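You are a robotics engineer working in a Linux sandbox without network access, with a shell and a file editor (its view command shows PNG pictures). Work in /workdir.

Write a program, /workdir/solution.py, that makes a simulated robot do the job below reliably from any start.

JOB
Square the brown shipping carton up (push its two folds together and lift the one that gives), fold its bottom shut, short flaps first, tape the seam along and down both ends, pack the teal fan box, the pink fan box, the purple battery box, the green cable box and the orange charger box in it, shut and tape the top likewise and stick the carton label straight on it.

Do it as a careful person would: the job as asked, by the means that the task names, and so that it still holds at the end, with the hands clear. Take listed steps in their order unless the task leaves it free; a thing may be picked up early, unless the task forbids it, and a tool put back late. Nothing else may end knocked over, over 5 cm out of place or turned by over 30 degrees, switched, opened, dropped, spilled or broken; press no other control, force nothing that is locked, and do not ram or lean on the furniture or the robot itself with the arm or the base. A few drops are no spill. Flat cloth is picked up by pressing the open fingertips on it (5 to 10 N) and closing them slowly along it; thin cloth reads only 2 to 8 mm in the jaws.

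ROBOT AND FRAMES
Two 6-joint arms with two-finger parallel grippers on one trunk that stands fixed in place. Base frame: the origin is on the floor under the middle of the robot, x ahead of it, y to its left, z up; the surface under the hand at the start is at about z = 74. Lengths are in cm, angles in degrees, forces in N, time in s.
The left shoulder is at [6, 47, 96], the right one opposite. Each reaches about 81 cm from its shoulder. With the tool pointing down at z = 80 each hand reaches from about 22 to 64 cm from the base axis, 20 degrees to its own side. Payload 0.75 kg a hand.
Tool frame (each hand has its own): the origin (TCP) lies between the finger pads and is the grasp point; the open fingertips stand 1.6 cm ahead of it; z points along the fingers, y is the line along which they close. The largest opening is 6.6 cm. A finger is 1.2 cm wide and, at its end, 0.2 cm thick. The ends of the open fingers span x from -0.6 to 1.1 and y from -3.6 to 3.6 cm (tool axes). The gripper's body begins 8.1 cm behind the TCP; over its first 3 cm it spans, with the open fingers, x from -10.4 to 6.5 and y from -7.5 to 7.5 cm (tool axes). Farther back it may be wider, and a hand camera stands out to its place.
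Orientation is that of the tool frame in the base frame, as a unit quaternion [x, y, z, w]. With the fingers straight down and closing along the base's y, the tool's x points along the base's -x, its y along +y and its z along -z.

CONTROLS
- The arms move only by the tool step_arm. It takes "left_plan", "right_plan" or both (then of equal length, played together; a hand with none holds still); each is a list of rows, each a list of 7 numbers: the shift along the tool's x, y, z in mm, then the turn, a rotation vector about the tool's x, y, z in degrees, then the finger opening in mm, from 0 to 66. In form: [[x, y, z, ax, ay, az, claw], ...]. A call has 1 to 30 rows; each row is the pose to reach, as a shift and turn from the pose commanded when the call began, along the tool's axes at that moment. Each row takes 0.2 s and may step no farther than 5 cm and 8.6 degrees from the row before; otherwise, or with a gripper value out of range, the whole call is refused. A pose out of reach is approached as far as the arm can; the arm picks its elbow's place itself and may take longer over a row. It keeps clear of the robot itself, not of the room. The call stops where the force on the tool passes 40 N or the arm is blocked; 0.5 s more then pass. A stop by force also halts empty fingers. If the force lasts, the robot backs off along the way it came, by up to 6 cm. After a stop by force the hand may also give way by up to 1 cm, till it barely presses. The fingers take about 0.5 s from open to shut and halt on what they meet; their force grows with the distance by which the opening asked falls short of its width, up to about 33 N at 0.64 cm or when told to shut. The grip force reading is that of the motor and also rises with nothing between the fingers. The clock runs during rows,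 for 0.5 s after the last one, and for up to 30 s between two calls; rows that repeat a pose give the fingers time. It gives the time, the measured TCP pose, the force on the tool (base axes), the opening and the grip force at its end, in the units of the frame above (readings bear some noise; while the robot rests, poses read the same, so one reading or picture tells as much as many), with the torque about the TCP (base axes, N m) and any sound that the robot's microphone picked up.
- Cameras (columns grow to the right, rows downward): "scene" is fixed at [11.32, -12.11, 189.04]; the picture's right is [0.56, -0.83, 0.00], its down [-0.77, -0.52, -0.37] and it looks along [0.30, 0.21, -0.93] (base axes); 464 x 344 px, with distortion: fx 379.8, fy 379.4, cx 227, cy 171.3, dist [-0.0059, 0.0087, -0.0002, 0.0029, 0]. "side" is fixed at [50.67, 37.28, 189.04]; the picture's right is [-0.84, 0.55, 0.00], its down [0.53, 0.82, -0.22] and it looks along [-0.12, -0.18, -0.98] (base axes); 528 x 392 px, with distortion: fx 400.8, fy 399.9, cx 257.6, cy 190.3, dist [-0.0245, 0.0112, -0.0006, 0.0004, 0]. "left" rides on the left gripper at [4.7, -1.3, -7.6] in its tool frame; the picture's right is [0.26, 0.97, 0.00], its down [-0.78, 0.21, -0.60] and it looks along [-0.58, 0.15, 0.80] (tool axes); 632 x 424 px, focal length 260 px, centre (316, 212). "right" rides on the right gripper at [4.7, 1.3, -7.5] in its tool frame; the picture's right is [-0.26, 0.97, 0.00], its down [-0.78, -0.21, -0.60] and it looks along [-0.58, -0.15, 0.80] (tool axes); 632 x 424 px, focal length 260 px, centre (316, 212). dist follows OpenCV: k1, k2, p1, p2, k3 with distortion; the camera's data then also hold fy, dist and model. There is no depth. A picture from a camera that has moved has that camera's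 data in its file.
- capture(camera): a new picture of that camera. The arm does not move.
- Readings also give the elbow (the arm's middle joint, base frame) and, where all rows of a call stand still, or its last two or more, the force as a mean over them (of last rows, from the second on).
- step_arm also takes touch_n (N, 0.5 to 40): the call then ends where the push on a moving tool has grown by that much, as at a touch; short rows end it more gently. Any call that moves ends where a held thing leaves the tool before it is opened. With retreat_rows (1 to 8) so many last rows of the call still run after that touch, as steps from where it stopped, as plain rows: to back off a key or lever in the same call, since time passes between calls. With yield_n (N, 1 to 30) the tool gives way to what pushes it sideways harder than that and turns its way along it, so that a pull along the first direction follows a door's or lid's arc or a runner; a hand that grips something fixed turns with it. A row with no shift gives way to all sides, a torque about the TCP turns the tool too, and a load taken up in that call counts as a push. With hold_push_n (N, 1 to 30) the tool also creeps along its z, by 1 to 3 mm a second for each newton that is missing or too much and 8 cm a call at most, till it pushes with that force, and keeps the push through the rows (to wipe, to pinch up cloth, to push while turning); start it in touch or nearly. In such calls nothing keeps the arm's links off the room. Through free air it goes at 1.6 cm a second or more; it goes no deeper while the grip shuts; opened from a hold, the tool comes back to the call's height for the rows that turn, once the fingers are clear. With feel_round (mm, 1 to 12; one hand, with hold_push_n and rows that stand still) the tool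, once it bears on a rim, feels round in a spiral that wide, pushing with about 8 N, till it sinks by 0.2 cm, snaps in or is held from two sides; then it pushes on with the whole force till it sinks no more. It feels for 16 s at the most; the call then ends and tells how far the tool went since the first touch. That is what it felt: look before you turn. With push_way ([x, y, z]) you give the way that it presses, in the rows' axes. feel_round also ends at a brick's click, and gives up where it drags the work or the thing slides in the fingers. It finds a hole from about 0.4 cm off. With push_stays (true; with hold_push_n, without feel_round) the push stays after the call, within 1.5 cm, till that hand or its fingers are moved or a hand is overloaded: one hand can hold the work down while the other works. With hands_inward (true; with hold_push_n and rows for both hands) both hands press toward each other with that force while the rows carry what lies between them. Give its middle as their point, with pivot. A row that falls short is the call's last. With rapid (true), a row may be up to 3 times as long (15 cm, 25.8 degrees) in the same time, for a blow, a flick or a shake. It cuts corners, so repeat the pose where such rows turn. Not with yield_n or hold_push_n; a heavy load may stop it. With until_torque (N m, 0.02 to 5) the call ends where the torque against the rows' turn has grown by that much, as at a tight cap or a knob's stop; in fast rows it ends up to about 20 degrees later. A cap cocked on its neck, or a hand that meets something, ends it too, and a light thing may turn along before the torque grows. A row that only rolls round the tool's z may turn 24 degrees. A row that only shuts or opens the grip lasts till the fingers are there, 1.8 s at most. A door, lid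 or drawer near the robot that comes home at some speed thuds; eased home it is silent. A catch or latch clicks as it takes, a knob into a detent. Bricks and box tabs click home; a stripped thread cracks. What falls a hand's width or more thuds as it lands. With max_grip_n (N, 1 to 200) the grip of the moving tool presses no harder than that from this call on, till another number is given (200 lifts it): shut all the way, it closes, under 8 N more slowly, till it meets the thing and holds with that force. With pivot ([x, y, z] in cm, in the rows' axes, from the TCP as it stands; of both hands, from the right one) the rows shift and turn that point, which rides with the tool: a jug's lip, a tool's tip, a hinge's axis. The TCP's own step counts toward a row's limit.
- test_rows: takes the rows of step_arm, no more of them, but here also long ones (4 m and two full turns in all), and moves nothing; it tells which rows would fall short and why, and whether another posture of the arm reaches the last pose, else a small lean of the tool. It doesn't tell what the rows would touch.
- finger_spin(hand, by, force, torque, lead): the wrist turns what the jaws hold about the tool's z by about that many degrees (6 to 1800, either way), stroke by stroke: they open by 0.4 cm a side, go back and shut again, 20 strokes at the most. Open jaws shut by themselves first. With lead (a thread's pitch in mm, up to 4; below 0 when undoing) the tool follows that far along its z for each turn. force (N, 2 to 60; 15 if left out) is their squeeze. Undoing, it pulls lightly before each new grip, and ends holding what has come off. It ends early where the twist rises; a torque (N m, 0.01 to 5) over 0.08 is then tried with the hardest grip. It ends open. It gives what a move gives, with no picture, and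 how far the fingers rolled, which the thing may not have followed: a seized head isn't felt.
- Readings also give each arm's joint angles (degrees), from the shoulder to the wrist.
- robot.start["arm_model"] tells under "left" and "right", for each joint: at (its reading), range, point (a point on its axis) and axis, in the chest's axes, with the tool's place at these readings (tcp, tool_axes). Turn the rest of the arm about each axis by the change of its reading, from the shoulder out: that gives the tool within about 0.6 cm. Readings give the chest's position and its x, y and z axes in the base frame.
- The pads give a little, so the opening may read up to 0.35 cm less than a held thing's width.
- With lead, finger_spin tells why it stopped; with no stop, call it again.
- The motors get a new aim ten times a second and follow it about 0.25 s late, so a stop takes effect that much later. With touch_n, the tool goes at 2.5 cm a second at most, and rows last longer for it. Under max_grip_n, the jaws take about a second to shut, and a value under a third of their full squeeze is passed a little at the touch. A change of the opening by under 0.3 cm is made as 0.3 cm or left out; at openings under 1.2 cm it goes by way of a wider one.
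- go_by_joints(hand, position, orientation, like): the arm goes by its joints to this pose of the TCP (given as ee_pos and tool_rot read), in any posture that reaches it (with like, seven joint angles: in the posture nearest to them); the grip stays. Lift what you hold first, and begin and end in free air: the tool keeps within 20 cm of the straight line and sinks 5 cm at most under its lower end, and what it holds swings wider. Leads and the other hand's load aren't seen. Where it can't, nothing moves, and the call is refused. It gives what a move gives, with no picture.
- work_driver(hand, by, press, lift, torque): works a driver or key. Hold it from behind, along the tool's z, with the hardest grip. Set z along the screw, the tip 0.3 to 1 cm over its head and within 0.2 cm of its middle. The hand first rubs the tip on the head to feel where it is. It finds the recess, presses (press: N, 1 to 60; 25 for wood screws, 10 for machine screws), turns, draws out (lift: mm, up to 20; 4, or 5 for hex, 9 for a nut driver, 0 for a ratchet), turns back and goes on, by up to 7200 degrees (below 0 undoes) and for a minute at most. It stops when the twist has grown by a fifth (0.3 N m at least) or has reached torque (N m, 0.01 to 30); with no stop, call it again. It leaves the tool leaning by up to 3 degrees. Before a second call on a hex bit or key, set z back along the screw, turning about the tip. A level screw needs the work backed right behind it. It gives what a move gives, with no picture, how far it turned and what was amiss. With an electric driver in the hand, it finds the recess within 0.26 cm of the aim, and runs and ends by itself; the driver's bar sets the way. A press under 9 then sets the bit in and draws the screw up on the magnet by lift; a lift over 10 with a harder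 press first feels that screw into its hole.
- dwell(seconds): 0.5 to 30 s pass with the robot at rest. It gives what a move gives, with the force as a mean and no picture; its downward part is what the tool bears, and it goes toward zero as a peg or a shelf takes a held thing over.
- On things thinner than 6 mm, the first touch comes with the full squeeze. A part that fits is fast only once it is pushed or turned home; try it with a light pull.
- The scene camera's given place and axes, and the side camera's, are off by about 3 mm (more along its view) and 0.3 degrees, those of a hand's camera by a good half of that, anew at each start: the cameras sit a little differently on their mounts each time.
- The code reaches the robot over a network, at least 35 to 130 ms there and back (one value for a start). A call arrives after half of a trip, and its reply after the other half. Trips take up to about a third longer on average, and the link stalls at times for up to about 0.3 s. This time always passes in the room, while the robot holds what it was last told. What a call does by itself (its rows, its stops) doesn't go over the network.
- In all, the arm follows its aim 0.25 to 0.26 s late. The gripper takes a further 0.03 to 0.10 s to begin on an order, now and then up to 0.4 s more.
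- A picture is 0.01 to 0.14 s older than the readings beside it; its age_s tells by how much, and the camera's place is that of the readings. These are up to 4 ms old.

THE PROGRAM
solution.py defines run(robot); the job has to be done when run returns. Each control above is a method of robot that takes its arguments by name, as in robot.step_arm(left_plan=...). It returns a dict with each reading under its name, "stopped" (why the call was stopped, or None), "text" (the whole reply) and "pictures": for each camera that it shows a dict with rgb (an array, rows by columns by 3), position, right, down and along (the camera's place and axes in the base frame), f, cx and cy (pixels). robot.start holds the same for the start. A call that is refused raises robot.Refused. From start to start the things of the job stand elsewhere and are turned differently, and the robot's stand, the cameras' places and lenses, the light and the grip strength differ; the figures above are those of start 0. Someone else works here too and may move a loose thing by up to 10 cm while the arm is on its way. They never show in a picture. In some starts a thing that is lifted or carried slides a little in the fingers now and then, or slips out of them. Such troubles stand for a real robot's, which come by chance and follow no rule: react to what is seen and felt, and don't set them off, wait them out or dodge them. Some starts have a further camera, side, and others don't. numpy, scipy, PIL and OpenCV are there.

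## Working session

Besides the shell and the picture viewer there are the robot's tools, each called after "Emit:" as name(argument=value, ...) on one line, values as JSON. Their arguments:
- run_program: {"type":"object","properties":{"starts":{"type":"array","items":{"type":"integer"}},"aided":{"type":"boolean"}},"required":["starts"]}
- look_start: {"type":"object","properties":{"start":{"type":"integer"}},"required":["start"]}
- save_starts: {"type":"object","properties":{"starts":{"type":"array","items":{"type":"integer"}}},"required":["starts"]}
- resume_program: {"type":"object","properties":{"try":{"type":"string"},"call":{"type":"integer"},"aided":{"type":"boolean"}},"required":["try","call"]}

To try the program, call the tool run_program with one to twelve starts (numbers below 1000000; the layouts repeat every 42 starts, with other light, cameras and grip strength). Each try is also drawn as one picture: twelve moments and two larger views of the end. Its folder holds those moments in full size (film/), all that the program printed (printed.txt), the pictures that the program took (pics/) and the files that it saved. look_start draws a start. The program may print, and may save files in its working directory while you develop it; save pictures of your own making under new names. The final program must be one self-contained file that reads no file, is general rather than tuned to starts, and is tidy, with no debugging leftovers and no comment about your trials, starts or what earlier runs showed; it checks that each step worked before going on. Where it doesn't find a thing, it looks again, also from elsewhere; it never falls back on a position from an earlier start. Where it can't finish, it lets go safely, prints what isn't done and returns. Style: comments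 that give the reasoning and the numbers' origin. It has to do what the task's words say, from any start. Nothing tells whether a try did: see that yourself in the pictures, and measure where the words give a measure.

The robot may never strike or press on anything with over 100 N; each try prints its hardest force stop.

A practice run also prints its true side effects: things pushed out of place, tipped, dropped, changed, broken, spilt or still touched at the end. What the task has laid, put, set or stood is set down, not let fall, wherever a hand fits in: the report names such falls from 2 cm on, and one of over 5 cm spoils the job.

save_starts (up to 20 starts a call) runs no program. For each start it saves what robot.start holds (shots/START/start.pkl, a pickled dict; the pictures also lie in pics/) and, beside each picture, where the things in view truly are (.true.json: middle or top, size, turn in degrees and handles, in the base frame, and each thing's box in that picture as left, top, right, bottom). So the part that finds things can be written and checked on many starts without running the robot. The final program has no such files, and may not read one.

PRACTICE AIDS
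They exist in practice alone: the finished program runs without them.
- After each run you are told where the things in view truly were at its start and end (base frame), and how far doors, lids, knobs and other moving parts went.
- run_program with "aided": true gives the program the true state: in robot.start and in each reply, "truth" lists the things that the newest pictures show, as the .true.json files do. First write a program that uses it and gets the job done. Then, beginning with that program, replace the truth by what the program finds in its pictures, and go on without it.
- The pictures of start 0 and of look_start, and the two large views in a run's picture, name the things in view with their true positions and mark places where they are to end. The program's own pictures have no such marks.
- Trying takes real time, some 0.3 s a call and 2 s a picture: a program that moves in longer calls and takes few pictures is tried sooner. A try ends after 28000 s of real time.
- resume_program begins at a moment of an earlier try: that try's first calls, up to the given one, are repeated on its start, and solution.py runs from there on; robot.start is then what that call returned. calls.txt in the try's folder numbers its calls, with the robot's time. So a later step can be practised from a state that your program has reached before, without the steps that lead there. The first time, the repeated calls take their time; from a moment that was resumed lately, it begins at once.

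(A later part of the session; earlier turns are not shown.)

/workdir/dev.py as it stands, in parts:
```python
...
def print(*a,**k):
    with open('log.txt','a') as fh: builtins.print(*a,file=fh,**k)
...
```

```bash
cd /workdir; cat src/4_bench.py src/5_carton.py
```

```text
# ---------------------------------------------------------------------------------------------
# The bench: what stands where
# ---------------------------------------------------------------------------------------------

def looking(target, axes, distance):
    """Has the target in the half of the hand camera's picture that the fingers leave free."""
    return Way(target, axes, OPEN, at=vec(4.7, 0, -7.6) + distance * vec(-sin(17), 0, cos(17)))


class Bench:
    """Finds the things and keeps their places."""

    def __init__(self, robot):
        self.arms = Arms(robot)
        self.eyes = Eyes(robot, self.arms)
        self.left, self.right = self.both = self.arms.both
        self.move = self.arms.move
        self.carton = self.angle = self.spot = self.gun = self.label = None
        self.boxes = {}

    def lookout(self, arm, back=0):
        """High and to the side of the carton, looking at it and hiding little from the fixed cameras."""
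        return looking(vec(37, 4, 80), pointing(-70 * arm.side, 62), 47 + back)

    def withdraw(self, *arms):
        self.move({arm: self.lookout(arm) for arm in arms}, step=4, turn=8, swing=True)

    def views(self, *arms):
        return self.eyes.room() + [self.eyes.hand(arm) for arm in arms]

    def sweep(self, arm):
        """Views of this arm's side of the table from above, for what the fixed cameras miss."""
        for x, y in ((33, 40), (50, 36), (42, 20)):
            self.move({arm: looking(vec(x, y * arm.side, TABLE), DOWN, 42)}, step=4, turn=8, swing=True)
            yield self.eyes.hand(arm)

    def seek(self, thing, arm, views, allowed=lambda points: True):
        """The thing's place, if need be after looking from elsewhere."""
        place = thing.search(views, allowed)
        if place is None:
            views = list(self.sweep(arm))
            place = thing.search(views + self.eyes.room(), allowed)
            self.withdraw(arm)
        if place is None:
            raise Trouble(f"the {thing.name} is nowhere to be seen")
        return place

    def seek_box(self, colour, views):
        """The orange box is nearly the colour of the carton and of the leaflet's drawings; it is not sought there."""
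        def allowed(points):
            beside = (np.abs(self.carton.local(points)[..., :2]) > self.footprint).any(-1)
            return (beside & (points[..., 1] > 8) & ((points[..., 0] < self.far) | (points[..., 1] > 28))
                    if colour == "orange" else points[..., 1] > -15)
        return self.seek(BOXES[colour], self.left, views, allowed)

    def seek_gun(self, views):
        return self.seek(GUN, self.right, views, lambda points: points[..., 1] < 5)

    def seek_label(self, views):
        return self.seek(LABEL, self.right, views, lambda points: points[..., 1] < -18)

    def survey(self):
        """Calibrates the arms, lines the fixed cameras up with them on the flat carton, and finds all things."""
        self.arms.zero()
        self.eyes.calibrate()
        self.withdraw(*self.both)
        views = self.views(*self.both)
        rough = self.seek(FLAT_CARTON, self.right, views)
        self.carton, self.footprint = FLAT_CARTON.refine(views[-2:], rough) or rough, (15, 22)
        self.eyes.line_up(views, CARD, placed(self.carton, *FLAT_CARTON.parts))
        self.move({arm: looking(vec(41, 38 * arm.side, TABLE), DOWN, 45) for arm in self.both},
                  step=4, turn=8, swing=True)
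        views += [self.eyes.hand(arm) for arm in self.both]
        self.measure_table(views)
        self.gun, self.label = self.seek_gun(views), self.seek_label(views)
        self.boxes = {colour: self.seek_box(colour, views) for colour in BOXES}
        self.withdraw(*self.both)

    def measure_table(self, views):
        """The table's near edge, and the foot of the leaflet behind the carton."""
        grid = table_grid(0)
        green = np.max([view.sample(view.mask("table"), grid) for view in views[-2:]], axis=0)
        self.near = grid[np.argmax(green.mean(1) > 0.1), 0, 0]
        steepest = min(views[:len(self.eyes.fixed)], key=lambda view: view.axes[2, 2])
        paper = cv2.blur(steepest.sample(steepest.mask("white"), grid), (9, 3)) > 0.6
        paper &= (grid[..., 0] > 45) & (np.abs(grid[..., 1] - 5) < 20)
        self.far = grid[paper, 0].min(initial=76)

    def gap(self, points):
        """How far each point is from the loose things and the leaflet."""
        blocks = [*gun_blocks(self.gun), feeder_block(self.label),
                  *(Block(place, SIZES[colour]) for colour, place in self.boxes.items())]
        return np.min([self.far - points[..., 0], *(b.gap(points) for b in blocks)], axis=0)

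    def roomiest(self, places, points, margin, cost):
        """Of these places the cheapest at which the points keep their margin, or come nearest to it."""
        turns = {yaw: points @ rot(Z, yaw).T for yaw in {place.yaw for place in places}}
        lack = np.maximum(margin - self.gap(np.array([turns[p.yaw] + (p.x, p.y, TABLE) for p in places])), 0).max(1)
        best = np.argmin(20 * lack + [cost(place) for place in places])
        print('roomiest', places[best], lack[best])
        return places[best]

    def find_carton(self, thing, *arms, spread=(3, 3, 10)):
        """Looks where the carton was left, then as far around as someone may have moved it."""
        for attempt in range(3):
            views = self.views(*arms)
            place = thing.refine(views, self.carton, spread)
            if place is None or place.distance(self.carton) > 3:
                place = thing.refine(views, thing.refine(views, self.carton, (12, 12, 30)) or self.carton, spread)
            if place:
                self.carton = replace(place, yaw=self.carton.yaw + wrap(place.yaw - self.carton.yaw, 180))
                return views
            if arms:
                self.move({arm: self.lookout(arm, 3 + 3 * attempt) for arm in arms}, swing=True)
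        raise Trouble("the carton does not look as it should by now")

    def approach(self, arm, thing, place, hover, seek):
        """Hovers over the thing until a look from there finds it right under the hand."""
        for attempt in range(5):
            self.move({arm: hover(place)}, step=4, swing=True)
            self.arms.settle(arm)
            found = thing.refine([self.eyes.hand(arm)], place)
            print('approach', thing.name, *(np.round(list(vars(p).values()), 2) for p in (place, found) if p))
            if found and found.distance(place) < 1.5:
                hover(found)
                return found
            if found is None:
                self.withdraw(arm)
            place = found or seek(self.views(arm))
        raise Trouble(f"the {thing.name} is not found from near by")


# ---------------------------------------------------------------------------------------------
# Squaring, turning and tumbling the carton
# ---------------------------------------------------------------------------------------------

FLAT_HALF = 21.4  # from the flat carton's middle to a fold


def finger(side):
    """The end of one open finger, in the tool's axes."""
    return vec(0, side * OPEN / 2, 1.6)


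class Handler(Bench):

    def make_room(self):
        """Slides the flat carton under two fingertips to where the hands fit in beside its folds."""
        hands = np.array([(x, side * (FLAT_HALF + out), z) for x in (-1.5, 0, 1.5)
                          for side, out, z in ((1, 1.4, 0), (1, 3.4, 3), (1, 5.6, 6.4), (-1, 1.4, 0), (-1, 3.6, 5.6))])
        rim = np.array([(x, y, 0.5) for x in np.linspace(-14.2, 14.2, 13) for y in np.linspace(-FLAT_HALF, FLAT_HALF, 19)
                        if abs(x) > 14 or abs(y) > 21])

        def cost(place):
            effort = 0.3 * place.distance(now) + 0.02 * abs(place.yaw - now.yaw) + (4 + 3 * attempt) * (place != now)
            reach = max(place.x - 45, 0) + 2 * max(max(self.near + 11, 33) - place.x, 0)
            return effort + reach + 0.5 * max(abs(place.yaw) - 7, 0)

        def tip(arm, place, height, push=0 * Z):
            return Way(place(0, 13 * arm.side, height), DOWN, 0, push)

        for attempt in range(3):
            now = self.carton
            goal = self.roomiest([Place(now.x + dx, now.y + dy, now.yaw * share) for dx in range(-12, 9)
                                  for dy in np.arange(-9, 9.1, 0.5) for share in (0, 0.25, 0.5, 0.75, 1)],
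                                 np.r_[hands, rim], 0.4, cost)
            if goal == now:
                return
            self.move({arm: tip(arm, now, 12) for arm in self.both}, swing=True)
            self.move({arm: tip(arm, now, 3) for arm in self.both})
            # The table's friction, about half the push, is added along the way.
            drag = {arm: 2.5 * unit(tip(arm, goal, 0).point - tip(arm, now, 0).point) - 5 * Z for arm in self.both}
            self.move({arm: [tip(arm, now, 1, -5 * Z), tip(arm, goal, 1, drag[arm]), tip(arm, goal, 1),
                             tip(arm, goal, 4), tip(arm, goal, 12)] for arm in self.both}, step=1)
            self.withdraw(*self.both)
            self.carton = goal
            self.find_carton(FLAT_CARTON, *self.both, spread=(6, 6, 15))

    def on_edge(self, floor, angle, push=(0, 0), off=(0, 0)):
        """The open right hand astride the tube's upper edge: one pad beside it, one fingertip on top.

        `floor` is the wall that lies on the table; `push` and `off` are inward and upward.
        """
        tilt = np.interp(angle, (10, 30), (18, 24))
        depth = OPEN * sin(tilt)
        return Way(floor(*upper_edge(-1, angle) + (0, off[0] + depth * sin(tilt), off[1] - depth)),
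                   floor.axes @ rot(X, tilt) @ DOWN, OPEN, floor.axes @ vec(0, *push), finger(-1))

    def at_fold(self, floor, angle, push, off=0.0, height=0.0):
        """The left fingers as a stop at the fold that stays down, leaning clear of the rising wall."""
        return Way(floor(0, LONG - 0.1 + off, height + np.interp(angle, (10, 40), (0, 0.5))),
                   floor.axes @ rot(X, -max(19, angle - 50)) @ DOWN, 0, floor.axes @ vec(0, -push, -push / 8))

    def prise(self, force):
        """Pushes the folds together and lifts the right one; tells whether the carton gave.

        Flat, it is close to a dead centre: it opens only if the long walls take the push, so the
        left fingers lean until their tip meets the lower layer and the right ones bear on the upper.
        """
        floor = self.carton.moved(0, FLAT_HALF - LONG + BOARD)

        def go(*stations, **how):
            self.move({self.left: [self.at_fold(floor, *station) for station in stations],
                       self.right: [Way(floor(*upper_edge(-1, angle) + (0, 0.3 - off, height - 1.3)),
                                        floor.axes @ rot(X, 3 + 0.5 * angle) @ DOWN, 0, floor.axes @ Y * push)
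                                    for angle, push, off, height in stations]}, **how)

        go((2, 0, 1, 12), swing=True)
        go((2, 0, 1, 3))
        self.arms.settle(*self.both)
        go((2, 0, 1, -0.1), (2, 2, 0, -0.1), (2, 8, 0, 0), (2, force, 0, 0), (8, force, 0, 0), step=0.6, hold=2)
        go((12, 18, 0, 0), (17, 14, 0, 0), (25, 10, 0, 0), (45, 6, 0, 0), step=0.8)
        # Opened to 45 degrees, the folds are 2.8 cm closer than those of a carton lifted flat.
        opened = np.linalg.norm(self.left.here().point - self.right.here().point) < 2 * FLAT_HALF - 1.6
        if opened:
            go((62, 5, 0, 0), (45, 2, 0, 0), (30, 0, 0, 0), (15, 0, 1.3, 0), step=1.5, touching=True)
            self.move({self.right: self.right.way.shifted(7 * Z)})
            self.carton = floor
        else:
            go((25, 6, 0, 0), (2, 6, 0, 0), (2, 0, 1, 0), (2, 0, 1, 12), step=1.5)
            self.withdraw(*self.both)
        return opened

    def open_up(self, sagged):
        """Raises the tube against the left fingers, sliding it along to give them room, and holds it."""
        floor = self.carton
        for height, swing in ((9, True), (-0.2, False)):
            self.move({self.left: self.at_fold(floor, sagged, 0, 0.8, height),
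                       self.right: self.on_edge(floor, sagged, off=(-1, height))}, step=2, swing=swing, touching=not swing)
        slide = np.clip(floor.y - 3, 0, 16.5)
        stations = [(floor.moved(0, np.interp(angle, (max(sagged, 25), 80), (0, -slide))), angle, 5)
                    for angle in np.linspace(sagged, 80, 6)]
        self.move({self.left: [self.at_fold(*station) for station in stations],
                   self.right: [self.on_edge(at, angle, (push, 0), (0, 0.3)) for at, angle, push in stations]},
                  step=1, turn=4)
        self.carton = stations[-1][0]
        self.move({self.right: self.on_edge(self.carton, 80, (3, -8))})
        aside = self.at_fold(self.carton, 80, 0, 3, 3)
        self.move({self.left: [self.at_fold(self.carton, 80, 0, 1.5, 1.5), aside, aside.shifted(19 * Z)]})

    def overbend(self, start):
        """The left fingertips lean the tube over to the folds' limit of 135 degrees and let the card set.

        Held there for some seconds, it springs back by just the 45 degrees to square.
        """
        def on_top(angle, push=0.0, height=0.0):
            return Way(self.carton(*upper_edge(1, angle) + (0, -5, height)), self.carton.axes @ DOWN, 0, -push * Z)

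        self.move({self.left: on_top(start, 0, 4)}, swing=True)
        self.move({self.left: on_top(start, 7)}, step=1)
        if self.right.way.push.any():
            self.move({self.right: [self.on_edge(self.carton, start, off=off) for off in ((-1, 1), (-5, 7))]})
        self.move({self.left: [on_top(a, np.interp(a, (100, 125), (7, 2))) for a in np.linspace(start, 137, 8)]}, step=1)
        self.arms.wait(6)
        self.move({self.left: [*(on_top(a, 2) for a in np.linspace(135, 93, 6)), on_top(93, 0, 1), on_top(93, 0, 6)]}, step=1)
        self.withdraw(*self.both)

    def find_tube(self):
        views = self.views(*self.both)
        numbers = self.carton.x, self.carton.y, self.carton.yaw, 80
        for spread in ((8, 8, 15, 70), (2, 2, 5, 10)):
            numbers = fit(views, CARD, tube, numbers, spread)
        self.carton, self.angle = Place(*numbers[:3]), numbers[3]
        print('tube', np.round(numbers, 1))

    def square(self):
        for force in (22, 26, 28, 28):
            self.find_carton(FLAT_CARTON, *self.both)
            self.make_room()
            if self.prise(force):
                break
        else:
            raise Trouble("the flat carton does not open")
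        self.angle = 11
        for _ in range(4):
            if self.angle < 65:
                self.open_up(self.angle)
            self.overbend(80 if self.angle < 65 else self.angle)
            self.find_tube()
            if abs(self.angle - 90) < 9:
                return
        raise Trouble("the carton does not stay square")

    def on_flap_edge(self, arm, place, foot, pitch, height, claw, back=0.0, angle=90):
        """A hand at the short flap that faces the robot while the carton lies; at a pitch of 90 it stands.

        `foot` is how far the carton reaches from its walls' middle to the end that it will stand on.
        The hands are nearly level and high on the flaps: so they pass over the robot's base plate
        at first, and are still within reach at the end.
        """
        frame, skew = place.axes @ rot(Y, pitch), rot(X, angle - 90)
        middle = place(0, 0, WIDE * cos(pitch) + foot * sin(pitch) + height)
        point = vec(2.6 - WALL / 2 - FLAP, arm.side * (LONG - BOARD / 2), -WIDE) + skew @ Z * (WIDE + 6.6)
        return Way(middle + frame @ point, frame @ skew @ pointing(0, 4), claw, at=TCP).backed(back)

    def choose_spot(self, foot):
        """Where the standing carton is worked on: well on the table, in reach and with room to turn it."""
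        def cost(place):
            beyond = self.right.solve(self.on_flap_edge(self.right, place, foot, 90, 0.5, 0)) is None
            return 0.3 * abs(place.y - 4) + 0.4 * place.x + 6 * max(self.near + 10.2 - place.x, 0) + 100 * beyond

        self.spot = self.roomiest([Place(x, y) for x in np.arange(34, 45, 0.5) for y in np.arange(-4, 14, 0.5)],
                                  np.r_[disc(16.2, (0, 0, 0.5)), disc(17.5, (0, 0, 6))], 0.5, cost)

    def stand_up(self, foot):
        """Pinches the short flaps of the lying carton and tips it, near side up, onto the spot."""
        start = self.carton

        def go(*stations, **how):
            self.move({arm: [self.on_flap_edge(arm, place, foot, *rest) for place, *rest in stations]
                       for arm in self.both}, **how)

        go((start, 0, 8, 5, 6, self.angle), swing=True)
        go((start, 0, 0, 5, 6, self.angle))
        go((start, 0, 0, 5, 0, self.angle), step=1.5)
        self.arms.grip(0, *self.both)
        go((start, 0, 1.5, 0), *((start.toward(self.spot, pitch / 90), pitch, np.interp(pitch, (75, 90), (1.5, 0.4)), 0)
                                 for pitch in range(10, 91, 10)), step=2, turn=6)
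        go((self.spot, 90, -0.3, 0), step=0.4, hold=2, touching=True)
        self.arms.grip(4, *self.both)
        self.move({arm: [replace(arm.way.shifted(vec(-4, 0, 0.5)), axes=pointing(0, 80)),
                         replace(arm.way.shifted(vec(-6, 0, 6)), axes=pointing(0, 65))] for arm in self.both}, step=2)
        self.withdraw(*self.both)
        self.carton = self.spot

    def stand_on_head(self):
        self.choose_spot(WALL / 2 + FLAP)
        self.stand_up(WALL / 2 + FLAP)
        self.find_carton(carton(WALL + 2 * FLAP, 0.4), *self.both)

    def lay_over(self):
        """Tips the carton, taped end away from the robot, onto its side; its end walls now bear a squeeze."""
        start, half = self.carton, (WALL + FLAP + BOARD) / 2
        goal = Place(self.spot.x + 1, self.spot.y)

        def station(arm, pitch, height, out=0.0, push=0.0):
            place = start.toward(goal, min(pitch / 40, 1))
            frame, outward = place.axes @ rot(Y, pitch), place.axes @ Y * arm.side
            middle = place(0, 0, (WALL / 2 + FLAP) * cos(pitch) + WIDE * sin(pitch) + height)
            return Way(middle + frame @ vec(-5, 0, -1) + outward * (LONG + out),
                       place.axes @ rot(X, 6 * arm.side) @ rot(Y, pitch + 10) @ pointing(-90 * arm.side, 0),
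                       OPEN, -push * outward, vec(0, 0, 1.6))

        def go(*stations, **how):
            self.move({arm: [station(arm, *numbers) for numbers in stations] for arm in self.both}, **how)

        go((0, 8, 4), swing=True)
        go((0, 0, 3))
        go((0, 0, 0), (0, 0, 0, 10), step=0.8, hold=1)
        go((0, 3, 0, 10), step=1.2)
        for pitch in range(10, 91, 20):
            go((pitch, 3, 0, 10), step=2)
        go((90, -0.5, 0, 10), step=1, hold=1)
        go((90, 0, 0.5), (90, 0, 3), step=1.2)
        go((90, 15, 6))
        self.withdraw(*self.both)
        self.carton, self.angle = goal, 90
        self.find_carton(LYING_CARTON, *self.both, spread=(5, 3, 10))

    def stand_upright(self):
        self.stand_up(WALL / 2 + BOARD)
        self.find_carton(OPEN_CARTON, *self.both)
```

```bash
cd /workdir; cat src/6_flaps.py src/7_tape.py src/8_pack.py src/9_run.py; cat dev.py go.sh build.sh out.sh tmp/pk.py
```

```text
# ---------------------------------------------------------------------------------------------
# Folding the flaps
# ---------------------------------------------------------------------------------------------

def on_flap(hinge, inward, angle, radius, off):
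    """The point `off` outside a flap that is folded in by `angle` from upright."""
    return hinge + radius * (sin(angle) * inward + cos(angle) * Z) + off * (sin(angle) * Z - cos(angle) * inward)


class Folder(Handler):
    """`rim` is the height of the long flaps' folds; those of the short ones lie a card's thickness lower."""

    def tip(self, point, azimuth, dip, roll=0, claw=0.0, down=0.0):
        """A hand in the carton's frame. Of an open one the finger farther from the robot is placed."""
        return Way(self.carton(*point), self.carton.axes @ pointing(azimuth, dip, roll), claw, -down * Z,
                   vec(0, -np.sign(azimuth) * claw / 2, TIP[2]))

    def crease_short_flaps(self, rim):
        """Folds both in at once, so that the pushes cancel, and holds them past level to set."""
        def station(arm, angle, radius=6.5, off=0.5):
            point = on_flap(vec(0, arm.side * (LONG - BOARD), rim - BOARD), -arm.side * Y, angle, radius, off)
            return self.tip(point, -90 * arm.side, 56)

        self.move({arm: station(arm, 0, 13, 3.5) for arm in self.both}, swing=True)
        self.move({arm: [station(arm, 0, 7, 3.5), *(station(arm, a) for a in np.linspace(0, 106, 10))]
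                   for arm in self.both}, step=1.5, touching=True)
        self.arms.wait(4)
        self.move({arm: [station(arm, 90, 6, 1), station(arm, 90, 4.5, 6)] for arm in self.both}, step=2)

    def fold_long_flaps(self, rim):
        """Ends with the left fingertips on both long flaps, astride the seam.

        The short flaps spring up by 30 degrees or more and would jam the long ones. So each hand holds
        one down, and the right hand's free finger starts the near long flap over them. The carton is
        so light that a flap only folds while one of the hands presses it onto the table.
        """
        left, right = self.both

        def on_short(height, down=0.0):
            return self.tip((4, LONG - 4.5, rim + height), -90, 30, down=down)

        def astride(x, height, roll, claw=OPEN, deep=3.6, down=0.0):
            return self.tip((x, deep + BOARD - LONG, rim + height), 90, 30, roll, claw, down)

        def on_long(side, angle, y, radius, dip, roll=0, claw=OPEN, force=3.0):
            """The outer fingertip on the far (side 1) or near long flap, pushing square to it."""
            hinge = vec(side * (WIDE - BOARD), y, rim)
            way = self.tip(on_flap(hinge, -side * X, angle, radius, 0.4), -90 * side, dip, roll, claw)
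            return replace(way, at=vec(0, claw / 2, TIP[2]),
                           push=self.carton.axes @ on_flap(0 * Z, -side * X, angle, 0, -force))

        self.move({left: on_short(9), right: astride(-4.5, 10, 0, OPEN, -3)}, swing=True)
        self.move({left: [on_short(7), on_short(5)], right: [astride(-4.5, 7, 0, deep=-3), astride(-4.5, 4.5, 0, deep=2)]})
        # Behind their tips the fingers bear on the end walls' rims.
        self.move({left: [on_short(-0.8), on_short(-1.1, 14)],
                   right: [astride(-4.5, -0.8, 0), astride(-4.5, -1.1, 0, down=12)]}, step=1.2, hold=1)
        # The inner finger rolls on the rim like a wheel, so that it does not drag the carton.
        self.move({right: [astride(x, height, roll, claw, down=12) for x, height, roll, claw in (
            (-4.1, -0.8, 30, OPEN), (-3.6, -0.5, 60, OPEN), (-3.1, -0.3, 85, OPEN), (-3, -0.3, 85, 5.6),
            (-3, -0.3, 85, 4.6))]}, step=0.8, turn=6)
        # Under 45 degrees the short flaps would wedge it, so the outer finger stays on it all the way down.
        self.move({right: [on_long(-1, angle, -6.7, 6.6, 30, roll, claw) for angle, roll, claw in (
            (57, 75, 4.4), (59, 55, 4.8), (61, 45, 5.3), (63, 35, 5.8), (75, 15, 5.8), (85, 0, 5.8))]}, step=0.8, turn=6)
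        self.move({right: [*(on_long(-1, 90, -6.7, 6.4, 40, -10, claw, 5) for claw in (5.8, 4.4, 3, 1.5, 0)),
                           on_long(-1, 90, -6.7, 6.4, 45, 0, 0, 12)]}, step=0.8, turn=6)
        self.move({left: [on_short(2), self.tip((4, 17, rim + 8), -90, 48), on_long(1, -20, 17, 7.5, 48, force=0),
                          on_long(1, -20, 7, 7.5, 48, force=0)]}, step=2)
        self.move({left: [*(on_long(1, angle, 7, np.interp(angle, (50, 90), (7.2, 6)), 48) for angle in range(-5, 86, 15)),
                          on_long(1, 90, 7, 5.8, 48, force=12)]}, step=1.2)
        free = right.way.shifted(2 * Z, push=0 * Z)
        self.move({right: [free, free.backed(9)]}, step=2)


# ---------------------------------------------------------------------------------------------
# Taping
# ---------------------------------------------------------------------------------------------

# In the gun's frame: where the handle is gripped, the roller's middle, and the centre of its 4.5 N.
HANDLE, ROLLER, GUN_CENTRE = vec(-8.5, -1.8, 2.9), vec(14.1, -5.0, 3.4), vec(2.5, 0.2, 2.9)
ROLLER_RADIUS, NOSE, TAPE = 1.1, 23.5, 4.8
IN_LINE = np.column_stack([Z, Y, -X])  # the gun's axes in the tool's, with the handle along the fingers


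class Taper(Folder):

    def on_handle(self, raised=0.0, dip=90.0, claw=0.0):
        """The hand on the gun's handle, which is raised by so many degrees about the nose."""
        return Way(self.gun(*HANDLE + NOSE * vec(1 - cos(raised), 0, sin(raised))),
                   self.gun.axes @ pointing(0, dip), claw, at=TCP)

    def hanging(self, height):
        return self.on_handle().shifted(self.gun.axes @ vec(-2, 0, NOSE + height))

    def take_gun(self):
        """Takes the gun so that it points along the fingers; held crosswise it would twist out of them.

        With its nose left on the table, it turns between the pads as the handle is raised.
        """
        right = self.right

        def hover(gun):
            self.gun = gun
            return self.on_handle(claw=5.6).shifted(11 * Z)

        for _ in range(3):
            self.approach(right, GUN, self.gun, hover, self.seek_gun)
            self.move({right: self.on_handle(claw=5.6)}, step=1.5)
            self.arms.grip(0, right)
            if 1.9 < right.opening < 2.5:
                self.move({right: [*(self.on_handle(a) for a in range(5, 51, 5)), self.on_handle(50, 50)]}, step=2, turn=5)
                right.load = 4.5, IN_LINE @ (GUN_CENTRE - HANDLE)
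                self.move({right: [self.on_handle(50, 50).toward(self.hanging(4), 0.5).shifted(1.5 * Z), self.hanging(4)]},
                          step=1.5, turn=4)
                return
            self.arms.grip(5.6, right)
            self.move({right: hover(self.gun)})
        raise Trouble("the tape gun's handle cannot be gripped")

    def put_gun(self):
        right = self.right
        self.move({right: self.hanging(5)}, swing=True)
        self.move({right: self.on_handle(50, 50).shifted(2 * Z)}, step=1.5, turn=4, touching=True)
        right.load = None
        self.move({right: [self.on_handle(50, 50), *(self.on_handle(a) for a in range(50, -1, -5)),
                           self.on_handle().shifted(-0.3 * Z)]}, step=2, turn=5, hold=1, touching=True)
        self.arms.grip(5.6, right)
        self.move({right: self.on_handle(claw=5.6).shifted(12 * Z)})

    def rolling(self, y, height, dip, along=0.0, down=0.0):
        """The gun's roller over the seam, its handle toward the right and raised by `dip`.

        Pressed down, the arm carries it sideways by a millimetre for each newton.
        """
        twist = rot(Y, self.twist)
        return Way(self.carton(-0.1 * down, y, height), self.carton.axes @ pointing(90, dip, 90) @ twist.T, 0,
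                   self.carton.axes @ vec(0, along, -down), twist @ IN_LINE @ (ROLLER - HANDLE))

    def aim_gun(self, top, start, taped):
        """Hovers over the seam and finds how far the gun is twisted between the pads.

        The tape only takes within 1.3 cm of the seam, which is 3 degrees of twist. The left hand looks
        along the seam, or at the first strip's end, and sees the tape at the gun's nose.
        """
        right, (across, ahead, _), self.twist = self.right, self.carton.axes.T, 0.0
        self.move({right: self.rolling(-20, max(top + 5, 18), 50)}, swing=True)
        for _ in range(4):
            self.move({right: self.rolling(start, top + ROLLER_RADIUS + 3, 45)})
            self.arms.settle(right)
            view, roller = self.eyes.hand(self.left), right.here(right.way.at).point
            nose, clear = view.band(view.tan, line(roller + ahead, 2 * Z), across, TAPE)
            if taped:
                seam, plain = view.band(view.tan, line(self.carton(0, LONG, top - 1), -2 * Z), across, TAPE)
            else:
                seam, plain = view.band(view.shade, line(self.carton(0, 5, top), 6 * ahead), across, 0.3)
            print('aim', np.round([nose, clear, seam, plain], 2))
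            if clear < 0.15:
                break
            off = nose - (seam if plain > 0.1 and abs(seam) < 1.5 else 0)
            self.twist -= np.degrees(off / NOSE)
            if abs(off) < 0.7:
                return
        raise Trouble("the tape gun sits askew in the hand")

    def lay_strip(self, top, start):
        """Rolls tape from `start` along the seam, over its right end and down the wall, and cuts it.

        It has been laid if it rips off the roll on each stretch and only snaps at the blade.
        The gun rocks in the jaws: on the top its roller trails by 2.5 cm, on the wall it hangs 2.7 cm low.
        """
        right, high, out = self.right, top + ROLLER_RADIUS, -LONG - ROLLER_RADIUS

        def roll(*stations, **how):
            self.arms.heard.clear()
            self.move({right: [self.rolling(*station) for station in stations]}, **how)
            return " ".join(self.arms.heard)

        roll((start, high + 2, 45))
        stretches = [roll((start, high + 0.5, 45), (start - 2, high - 0.8, 45, 0, 8), (start - 4, high - 0.8, 45, -2, 8), step=0.8)]
        if "rip" not in stretches[0]:
            roll((start - 4, high + 3, 45))
            return False
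        stretches += [roll((-5, high - 0.8, 45, -3, 8), (out - 0.5, high - 0.8, 36, -1, 8), step=1)]
        corner = roll((out - 2, high + 0.4, 31, -2, 1), step=0.6)
        corner += roll((out - 1.5, top, 30, 0, 1), (out + 0.4, top - 0.2, 30, 6, 2), step=0.8)
        stretches += [roll((out + 0.4, top - 5.5, 30, 6, 3), step=1)]
        cut = roll((out - 0.6, top - 5.8, 48, 4, 3), (out - 2.2, top - 6, 65, 3, 2), step=1.5, turn=4)
        cut += roll((out - 4, top - 6, 65, 0, 1), (out - 9, top - 6, 65), step=1.5)
        print('strip', stretches, corner, cut)
        return all("rip" in heard for heard in stretches) and "snap" not in "".join(stretches) + corner and "snap" in cut

    def turn_round(self, top):
        """Turns the carton by 180 degrees in three strokes, between open fingertips on opposite walls."""
        def on_wall(arm, place, wall, out, height=0.0, push=0.0, turn=0):
            azimuth = place.yaw + wall + (0 if arm is self.left else 180)
            normal = rot(Z, azimuth) @ X
            return Way(place(0, 0, top - 3 + height) + normal * ((LONG if wall % 180 else WIDE) + out),
                       pointing(azimuth + 180 + turn, 58), OPEN, -push * normal)

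        def go(*stations, **how):
            self.move({arm: [on_wall(arm, place, wall, *rest) for place, *rest in stations] for arm in self.both}, **how)

        for wall, yaw in ((90, 45), (0, 135), (-90, 180)):
            start, goal = self.carton, replace(self.spot, yaw=yaw)
            go((start, 2, 7), swing=True)
            go((start, 3, 4.5), (start, 2.5))
            go(*((start.toward(goal, share), 0, 0, 7) for share in np.linspace(0, 1, 10)), step=1.3)
            go((goal, 1.5), (goal, 2, 4), (goal, 2, 7))
            self.carton = replace(goal, yaw=wrap(yaw, 360) if yaw < 180 else 0)
            self.withdraw(*self.both)
            self.find_carton(carton(top), *self.both)

    def tape_right_end(self, top, start, taped):
        """With the left hand holding the flaps down; it lets go afterwards."""
        for _ in range(4):
            self.take_gun()
            self.aim_gun(top, start, taped)
            laid = self.lay_strip(top, start)
            self.move({self.right: self.rolling(-23, max(self.right.way.point[2] - TABLE, 12), 70)})
            self.put_gun()
            if laid:
                break
        else:
            raise Trouble("the tape does not take")
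        free = self.left.way.shifted(3 * Z, push=0 * Z)
        self.move({self.left: [free, free.backed(6)]})
        self.withdraw(*self.both)
        self.find_carton(carton(top), *self.both)

    def first_strip(self, top):
        self.withdraw(self.right)
        self.find_carton(carton(top), self.right)
        self.tape_right_end(top, 3, False)

    def second_strip(self, top):
        astride = self.tip((OPEN / 2, LONG - 1.6, top), -90, 38, claw=OPEN)
        self.move({self.left: astride.shifted(4 * Z)}, swing=True)
        self.move({self.left: [astride, replace(astride, push=-12 * Z)]}, step=1.2)
        self.tape_right_end(top, 8, True)


# ---------------------------------------------------------------------------------------------
# Packing
# ---------------------------------------------------------------------------------------------

FLOOR = 0.75  # the folded bottom flaps
SHELF = FLOOR + FAN[2]


@dataclass(frozen=True)
class Berth:
    """How a box is gripped, and where the middle of its bottom goes in the carton."""
    point: np.ndarray
    axes: np.ndarray
    depth: float      # of the fingertips under the box's top
    dip: float = 90   # of the hand, along the box
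    along: float = 0  # of the fingers from the box's middle


# The hand is nearly as wide as the carton, so the fans go in leaning and rock back against the long
# walls. The flat boxes lie on them, between the short flaps' ends. The charger box is too high for
# that; the fingers only just enter the gap between the fans, so it hangs from one end to reach down.
BERTHS = dict(teal=Berth(vec(5.7, 0, FLOOR + 1.0), rot(Y, -20) @ rot(Z, -90), 3.3),
              pink=Berth(vec(-5.7, 0, FLOOR + 1.0), rot(Y, 20) @ rot(Z, -90), 3.3),
              purple=Berth(vec(4.6, 0, SHELF), rot(Z, 0), 1.7, 75),
              green=Berth(vec(-4.6, 0, SHELF), rot(Z, 180), 1.7, 75),
              orange=Berth(vec(0, 5.4, 2.3), rot(X, -25) @ rot(Z, -90), 1.2, 115, 2.3))


class Packer(Taper):

    @staticmethod
    def holding(colour, point, axes, claw=0.0):
        """The left hand with the box's bottom at this point."""
        berth = BERTHS[colour]
        grip = pointing(0, berth.dip)
        return Way(point, axes @ grip, claw, at=TIP - vec(berth.along, 0, SIZES[colour][2] - berth.depth) @ grip)

    def pick(self, colour):
        left, size = self.left, SIZES[colour]
        wide = min(size[1] + 2, OPEN)

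        def facing(box):
            """Either end may point ahead; the one is taken that leaves the hand and its joints more room."""
            def room(place):
                ways = [self.holding(colour, place(0, 0, height), place.axes) for height in (0, 12)]
                angles = [left.solve(way) for way in ways]
                if any(q is None for q in angles):
                    return -1000
                return -abs(angles[0][5]) / 50
            return max((box, box.moved(yaw=180)), key=room)

        def hover(box):
            self.boxes[colour] = box = facing(box)
            return looking(box(0, 0, size[2]), box.axes @ pointing(0, BERTHS[colour].dip), 24)

        self.approach(left, BOXES[colour], self.boxes[colour], hover, lambda views: self.seek_box(colour, views))
        box = self.boxes[colour]
        grip = self.holding(colour, box(), box.axes, wide)
        self.move({left: grip.shifted((BERTHS[colour].depth + 1.5) * Z)})
        self.arms.settle(left, within=0.12)
        self.move({left: grip}, step=1, touch_n=8)
        self.arms.grip(0, left)
        self.move({left: replace(grip, claw=0).shifted(9 * Z)}, step=2)

    def stow(self, colour):
        left, berth = self.left, BERTHS[colour]

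        def station(height, inward=0.0):
            point = berth.point + vec(-inward * np.sign(berth.point[0]), 0, height)
            return self.holding(colour, self.carton(*point), self.carton.axes @ berth.axes)

        self.find_carton(OPEN_CARTON, self.right)
        self.move({left: left.way.shifted(13 * Z)})
        above = replace(station(0), point=self.carton(0, berth.point[1] / 2 + 1, 22),
                        axes=self.carton.axes @ pointing(heading(berth.axes @ X), 90))
        self.move({left: above}, swing=True)
        self.move({left: [station(6, 0.8), station(1.5)]}, step=2)
        self.move({left: station(-0.3)}, step=0.6, touching=True)
        self.arms.grip(min(SIZES[colour][1] + 0.7, OPEN), left)
        self.move({left: left.way.backed(berth.depth + 1)}, step=1, touching=True)
        self.move({left: replace(above, claw=None, at=TIP)})

    def pack(self, colour):
        self.pick(colour)
        self.stow(colour)


class Job(Packer):

    def shut_bottom(self):
        self.crease_short_flaps(19.05)
        self.fold_long_flaps(19.05)

    def inspect(self, top):
        for arm in self.both:
            self.move({arm: looking(self.carton(0, 10 * arm.side, top - 2), pointing(-90 * arm.side, 40), 24)}, swing=True)
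            self.eyes.hand(arm)
            self.withdraw(arm)

    def steps(self):
        return [("finding the things", self.survey),
                ("squaring the carton", self.square),
                ("standing it bottom up", self.stand_on_head),
                ("folding the bottom shut", self.shut_bottom),
                ("taping", lambda: self.first_strip(19.4)),
                ("turning", lambda: self.turn_round(19.4)),
                ("taping", lambda: self.second_strip(19.4)),
                ("laying over", self.lay_over),
                ("standing it upright", self.stand_upright),
                *((f"packing the {colour} box", lambda colour=colour: self.pack(colour)) for colour in BOXES)]
"""development harness: logging, checkpoints, peeks"""
import sys,pickle,glob,os,time,traceback,inspect
sys.path.insert(0,'/workdir')
import job
from job import *
from PIL import Image,ImageDraw
np.set_printoptions(precision=1,suppress=True,linewidth=200)
import builtins
def print(*a,**k):
    with open('log.txt','a') as fh: builtins.print(*a,file=fh,**k)
job.print=print
class Proxy:
    def __init__(s,robot,n=0): s._r=robot; s.n=n; s.start=robot.start; s.last=robot.start; s.truth=robot.start.get('truth',[]); s.Refused=robot.Refused; s.clock=0; s.pics=[]
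    def __getattr__(s,k):
        if k.startswith('_'): raise AttributeError(k)
        f=getattr(s._r,k)
        def call(**kw):
            r=f(**kw); s.n+=1; s.truth=r.get('truth',s.truth); s.clock=r.get('clock',s.clock)
            if k!='capture':
                s.last=r
                odd={a:str(b)[:70] for a,b in r.items() if any(w in a for w in('reach','stopped in','heard','left the','slid'))}
                if odd: print('   !',s.n,odd)
            return r
        return call
    def __getstate__(s): return {'n':s.n}
def f(v,n=1): return ' '.join(f'{x:.{n}f}' for x in v)
def state(truth,names=()):
    out=[]
    for t in truth:
        n=t['name'].replace('brown shipping carton','').strip()
        if 'now' in t:
            if abs(t['now'])>0.5 and not ('wall' in n and abs(t['now']-90)<3) and not ('bottom' in n and abs(t['now']-90)<1): out.append(''.join(w[0] for w in n.split())+f"{t['now']:.0f}")
        elif n=='': out.append(f"C[{f(t['centre'])}]{t['yaw']:.0f}/{t['tilt']}")
        elif 'gun' in n and 'gun' in names and 'handles' in t:
            c=np.array(t['centre']); d=c-np.array(t['handles'][0]); h=rot(Z,t['yaw'])@X
            phi=-np.degrees(np.arctan2(d[2],d@h))+10.95; cs,sn=cos(phi),sin(phi)
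            out.append(f"gun[{f(c)}]{t['yaw']:.0f}/{t.get('tilt')} roller[{f(c+14.1*(h*cs-Z*sn)-5*(h*sn+Z*cs))}]{phi:.0f}")
        elif any(w in n for w in names): out.append(f"{n.split()[0]}[{f(t.get('centre',t.get('top')))}]{t['yaw']:.0f}/{t.get('tilt')}")
    return ' '.join(sorted(out))
def harness(first=0,last=99,ckpt=None,peek=(),log=(),cams=None,names=(),custom=None,size=30,every=lambda w:True):
    def run(robot):
        P=Proxy(robot)
        if ckpt:
            J=pickle.load(open(glob.glob(f'/workdir/runs/{ckpt}*/ck{first}.pkl')[0],'rb')); P.n=J.arms.robot.n
            J.arms.robot=J.eyes.robot=P
            off=max(np.linalg.norm(a.reading[0]-robot.start[a.name+'_ee_pos']) for a in J.both)
            print('resumed, hands off by',round(off,2),state(P.truth))
            J.arms.take(robot.start)
            if off>0.4 and not any(a.way.push.any() for a in J.both): J.arms.zero()
        else: J=Job(P)
        cur=[first]; shots=[]; move=Arms.move; grip=Arms.grip
        def note(arms,where):
            if cur[0] not in log and cur[0] not in peek or not every(where): return
            if cur[0] in peek:
                for c in cams or J.eyes.fixed:
                    v=View(P.capture(camera=c)['pictures'][c],1)
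                    if c in J.eyes.fixed and J.carton:
                        px,d=v.project(J.carton(0,0,12)[None]); r=size*v.focal[0]/d[0]; u,w=px[0]
                        im=Image.fromarray(v.rgb).crop((u-r,w-r*.8,u+r,w+r*.8)).resize((300,240),Image.BICUBIC)
                    else: im=Image.fromarray(v.rgb).resize((300,240))
                    ImageDraw.Draw(im).text((2,2),f'{P.n} {where}',fill=(255,255,0)); shots.append(im)
            print(f'#{P.n} {where}',*[f"{a.name[0].upper()} {'p['+f(a.here(a.way.at).point)+'] ' if a.load else ''}e[{f(a.here(a.way.at).point-a.way.point)}] F[{f(a.force,0)}] o{a.opening:.1f}" for a in arms],'|',state(P.truth,names))
        def caller():
            fr=inspect.stack()[2]; return f'{fr.function}:{fr.lineno}'
        def moved(self,paths,*a,**k):
            w=caller()
            try: move(self,paths,*a,**k)
            finally:
                if not w.startswith(('withdraw','settle')): note(list(paths),w)
        def gripped(self,claw,*arms,**k): w=caller(); grip(self,claw,*arms,**k); note(arms,w)
        Arms.move=moved; Arms.grip=gripped; J.move=J.arms.move
        hand,room=Eyes.hand,Eyes.room; views=[]
        def keep(v): views.append((cur[0],P.n,{k:x for k,x in vars(v).items() if k not in('masks','sums','hsv')},P.truth))
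        def hand2(self,arm): v=hand(self,arm); keep(v); return v
        def room2(self): V=room(self); [keep(v) for v in V]; return V
        Eyes.hand,Eyes.room=hand2,room2
        try:
            if custom: custom(J,P)
            for i,(name,step) in enumerate(J.steps()):
                if i<first or i>last or custom: continue
                cur[0]=i; t=time.process_time(); step()
                c=J.carton; print(f'== {i} {name}: call {P.n} t={P.clock:.0f} cpu={time.process_time()-t:.0f} carton {c.x:.1f} {c.y:.1f} {c.yaw:.0f} |',state(P.truth,names))
                mv=J.move; J.move=None; pickle.dump(J,open(f'ck{i+1}.pkl','wb')); J.move=mv
        except Exception as e:
            print('FAILED in',cur[0],'call',P.n,repr(e),[f'{t.name}:{t.lineno}' for t in traceback.extract_tb(e.__traceback__)[1:] if t.name not in('moved','gripped')])
        finally:
            Arms.move,Arms.grip,Eyes.hand,Eyes.room=move,grip,hand,room
            pickle.dump(views,open('views.pkl','wb'))
            for k in range(0,len(shots),24):
                S=shots[k:k+24]; W=Image.new('RGB',(300*min(6,len(S)),240*-(-len(S)//6)))
                for j,im in enumerate(S): W.paste(im,(j%6*300,j//6*240))
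                W.save(f'peek{k//24}.png')
    return run
def load_views(run):
    out=[]
    for step,n,d,T in pickle.load(open(glob.glob(f'/workdir/runs/{run}*/views.pkl')[0],'rb')):
        v=View.__new__(View); v.__dict__.update(d,sums={},step=step,n=n,truth=T); out.append(v)
    return out
#!/bin/bash
# go.sh "harness args"
cd /workdir; ./build.sh && printf "import sys\nsys.path.insert(0,'/workdir')\nfrom dev import *\nrun=harness($1)\n" > solution.py
#!/bin/bash
cd /workdir; cat src/[0-9]_*.py > job.py; python3 -c "import job"
#!/bin/bash
cd /workdir; n=${1:-$(ls runs | tail -1 | cut -d_ -f1)}
for d in runs/${n}*; do echo "--- $d"; cut -c1-${W:-200} $d/log.txt | grep -E "${G:-.}" | tail -${N:-60}; done
import re,sys,glob
d=sorted(glob.glob('/workdir/runs/*'))[-1] if len(sys.argv)<2 else glob.glob(f'/workdir/runs/{sys.argv[1]}*')[0]
last={}
for l in open(d+'/log.txt'):
    if '|' in l:
        a,b=l.split('|'); items=re.findall(r'\w+\[[^\]]*\]\S*|\S+',b); out=[]
        for it in items:
            k=re.match(r'[A-Za-z]+',it).group()
            if last.get(k)!=it and not re.match(r'\wtf-?[0-2]$',it): out.append(it)
            last[k]=it
        l=a+'| '+' '.join(out)
    print(l.rstrip()[:230])
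```

```bash
cd /workdir; cat > tmp/lay.py <<'E'
import sys,pickle; sys.path.insert(0,'/workdir')
from job import *
L=pickle.load(open('tmp/layouts.pkl','rb'))
for s,d in L.items():
    if s>=42: continue
    print(s,'e%.0f l%.0f'%(d['edge'],d['leaf']),*[(f"{k[:2]}({d[k].x:.0f},{d[k].y:.0f},{d[k].yaw:.0f})" if d[k] else k[:2]+'?') for k in ('flat','teal','pink','purple','green','orange','label','gun')])
E
python3 tmp/lay.py; grep -n "out of reach" -r runs/09[0-7]*/log.txt | head -3
```

```text
0 e17 l60 fl(40,9,-3) te(39,38,-7) pi(48,49,-6) pu(23,55,79) gr(45,59,6) or(31,59,-82) la(46,-40,22) gu(39,-22,3)
1 e29 l66 fl(44,1,-5) te(56,37,-1) pi(59,50,54) pu(40,30,29) gr(45,56,-7) or(36,45,-5) la(58,-41,-0) gu(62,-26,4)
2 e20 l66 fl(39,5,0) te(48,34,-4) pi(48,43,1) pu(31,32,-1) gr(31,39,-3) or(43,52,5) la(50,-39,-0) gu(41,-26,10)
3 e19 l66 fl(39,5,-0) te(59,22,83) pi(53,42,-30) pu(40,31,-21) gr(33,45,-1) or(30,55,32) la(49,-39,-0) gu(40,-25,9)
4 e20 l61 fl(34,5,0) te(43,33,-0) pi(49,48,-22) pu(32,55,23) gr(23,36,-15) or(23,45,66) la(45,-39,-0) gu(18,-33,-172)
5 e19 l67 fl(39,5,0) te(56,42,-13) pi(34,44,2) pu(52,31,27) gr(28,54,-83) or(46,53,27) la(50,-39,1) gu(40,-26,10)
6 e16 l61 fl(28,9,8) te(47,41,23) pi(47,54,1) pu(26,37,6) gr(31,44,-10) or(32,53,19) la(41,-39,9) gu(40,-22,3)
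7 e20 l65 fl(42,3,5) te(53,33,13) pi(55,48,37) pu(26,33,-28) gr(27,45,76) or(39,52,70) la(51,-40,-11) gu(47,-24,3)
8 e19 l66 fl(39,5,0) te(49,31,-7) pi(55,47,15) pu(39,48,-7) gr(31,40,-3) or(30,54,85) la(49,-39,1) gu(40,-26,10)
9 e19 l60 fl(38,2,-23) te(50,36,-1) pi(43,44,8) pu(27,49,77) gr(32,30,-35) or(75,13,54) la(50,-41,13) gu(49,-28,-4)
10 e20 l64 fl(40,7,-12) te(60,34,7) pi(54,43,10) pu(25,45,-86) gr(33,42,42) or(46,55,-2) la(62,-30,-3) gu(40,-30,23)
11 e19 l65 fl(40,7,-10) te(60,38,-23) pi(41,41,59) pu(27,35,25) gr(27,54,-20) or(28,44,30) la(61,-38,2) gu(45,-23,2)
12 e20 l66 fl(39,5,1) te(51,34,-23) pi(46,50,-17) pu(59,23,4) gr(31,39,2) or(28,50,-30) la(50,-39,-0) gu(40,-26,10)
13 e20 l61 fl(32,13,5) te(55,36,-6) pi(53,51,73) pu(24,48,80) gr(36,39,14) or(33,48,52) la(60,-34,-6) gu(39,-28,11)
14 e19 l65 fl(37,7,7) te(49,40,11) pi(54,56,62) pu(29,43,-77) gr(40,54,-17) or(30,53,-75) la(39,-35,0) gu(46,-18,-2)
15 e19 l60 fl(37,3,0) te(46,33,5) pi(47,45,-28) pu(28,30,-36) gr(26,41,-39) or(30,53,61) la(38,-42,-31) gu(47,-26,-2)
16 e20 l68 fl(36,7,-5) te(60,23,-85) pi(51,51,25) pu(45,33,-2) gr(35,45,2) or(35,34,-17) la(62,-27,-6) gu(40,-24,-8)
17 e19 l57 fl(35,3,-4) te(49,32,3) pi(52,47,-63) pu(28,32,-45) gr(26,43,-89) or(37,48,-46) la(58,-41,-7) gu(48,-28,-0)
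18 e19 l64 fl(32,3,3) te(46,34,1) pi(47,43,1) pu(38,53,68) gr(24,30,81) or(28,48,-73) la(61,-37,1) gu(40,-26,15)
19 e20 l63 fl(35,3,19) te(46,33,-9) pi(49,43,-1) pu(26,30,-0) gr(37,53,-6) or(30,41,69) la(44,-44,-33) gu(46,-24,7)
20 e20 l65 fl(44,6,0) te(46,33,7) pi(55,44,11) pu(31,36,-33) gr? or(25,48,-74) la(48,-43,11) gu(41,-26,7)
21 e19 l66 fl(39,10,0) te(48,39,0) pi(56,55,21) pu(31,36,16) gr(25,46,77) or(31,59,-18) la(50,-34,-1) gu(40,-21,11)
22 e19 l66 fl(39,5,0) te(59,34,4) pi(48,49,-51) pu(29,54,11) gr(26,37,61) or(32,47,1) la(50,-39,0) gu(41,-26,10)
23 e19 l66 fl(42,3,-0) te(50,54,13) pi(62,39,9) pu(34,33,-34) gr(58,27,-40) or(29,51,4) la(61,-25,4) gu(38,-26,4)
24 e19 l66 fl(39,5,-0) te(50,36,-33) pi(50,52,-7) pu(31,33,-1) gr(31,40,-15) or(33,53,24) la(50,-39,0) gu(41,-26,11)
25 e25 l69 fl(39,4,6) te(54,32,-9) pi(52,44,1) pu(36,53,-11) gr(37,43,-28) or(58,52,-19) la(58,-41,-24) gu(48,-26,10)
26 e20 l63 fl(42,3,-6) te(48,35,5) pi(48,46,9) pu(32,32,32) gr(33,41,3) or(27,47,-4) la(46,-42,7) gu(38,-26,-1)
27 e19 l65 fl(31,8,6) te(45,39,10) pi(57,54,39) pu(27,36,-43) gr(30,46,79) or(39,56,-1) la(42,-39,-15) gu(43,-19,21)
28 e19 l57 fl(41,7,23) te(57,26,90) pi(41,53,-87) pu(32,59,65) gr(52,57,-66) or(39,39,-14) la(40,-41,35) gu(43,-20,-2)
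29 e25 l69 fl(42,12,5) te(53,43,-9) pi(55,57,-38) pu(39,41,86) gr(31,47,-15) or(35,57,71) la(49,-32,-11) gu(47,-16,11)
30 e29 l73 fl(52,15,-6) te(62,45,3) pi(63,60,24) pu(44,42,-6) gr(45,49,-12) or(36,56,-84) la(50,-30,-31) gu(52,-16,-8)
31 e25 l65 fl(39,4,-8) te(57,33,-4) pi(53,43,5) pu(37,36,-21) gr(61,51,19) or(38,54,61) la(50,-43,-11) gu(51,-25,-2)
32 e25 l66 fl(42,4,2) te(52,34,-10) pi(61,47,-4) pu(37,29,5) gr(34,37,7) or(43,50,-72) la(45,-44,18) gu(48,-27,4)
33 e20 l59 fl(40,0,-2) te(49,32,-2) pi(52,44,-14) pu(31,30,-29) gr(29,56,16) or(75,7,72) la(61,-34,16) gu(39,-28,6)
34 e20 l66 fl(39,5,1) te(48,34,-1) pi(43,49,-87) pu(31,32,3) gr(27,44,62) or(28,54,72) la(50,-39,-1) gu(41,-26,10)
35 e17 l61 fl(34,5,-0) te(43,34,0) pi(53,43,4) pu(46,52,85) gr(54,25,-73) or(25,51,-12) la(45,-39,-1) gu(35,-26,11)
36 e19 l61 fl(42,6,4) te(43,34,0) pi(49,44,-17) pu(28,54,-26) gr(26,40,-4) or(27,47,2) la(45,-39,0) gu(35,-26,10)
37 e29 l69 fl(40,3,5) te(59,33,3) pi(57,50,37) pu(42,33,-2) gr(36,39,-10) or(37,48,-18) la(52,-45,28) gu(49,-26,7)
38 e25 l71 fl(45,5,1) te(61,32,9) pi(54,50,-23) pu(36,33,-2) gr(36,41,-42) or(33,47,-86) la(55,-39,0) gu(46,-26,11)
39 e19 l64 fl(32,3,10) te(47,33,8) pi(47,43,1) pu(34,55,19) gr(33,36,-80) or(45,52,-85) la(62,-37,-32) gu(38,-26,4)
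40 e19 l66 fl(39,5,-0) te(48,34,1) pi(56,43,2) pu(38,54,-22) gr(27,42,-42) or(48,53,-57) la(49,-39,-0) gu(40,-25,10)
41 e30 l76 fl(49,5,-0) te(58,34,-1) pi(55,46,18) pu(41,36,76) gr(40,56,55) or(39,48,-2) la(60,-39,-0) gu(50,-26,11)
runs/096_start13/log.txt:56:   ! 291 {'left hand out of reach, approached as far as the arm can': "row 4 (row 4: the arm would meet the robot's body; short by 0.5 cm and"}
runs/096_start13/log.txt:57:   ! 293 {'left hand out of reach, approached as far as the arm can': "row 1 (row 1: the arm would meet the robot's body; short by 1.8 cm and"}
```

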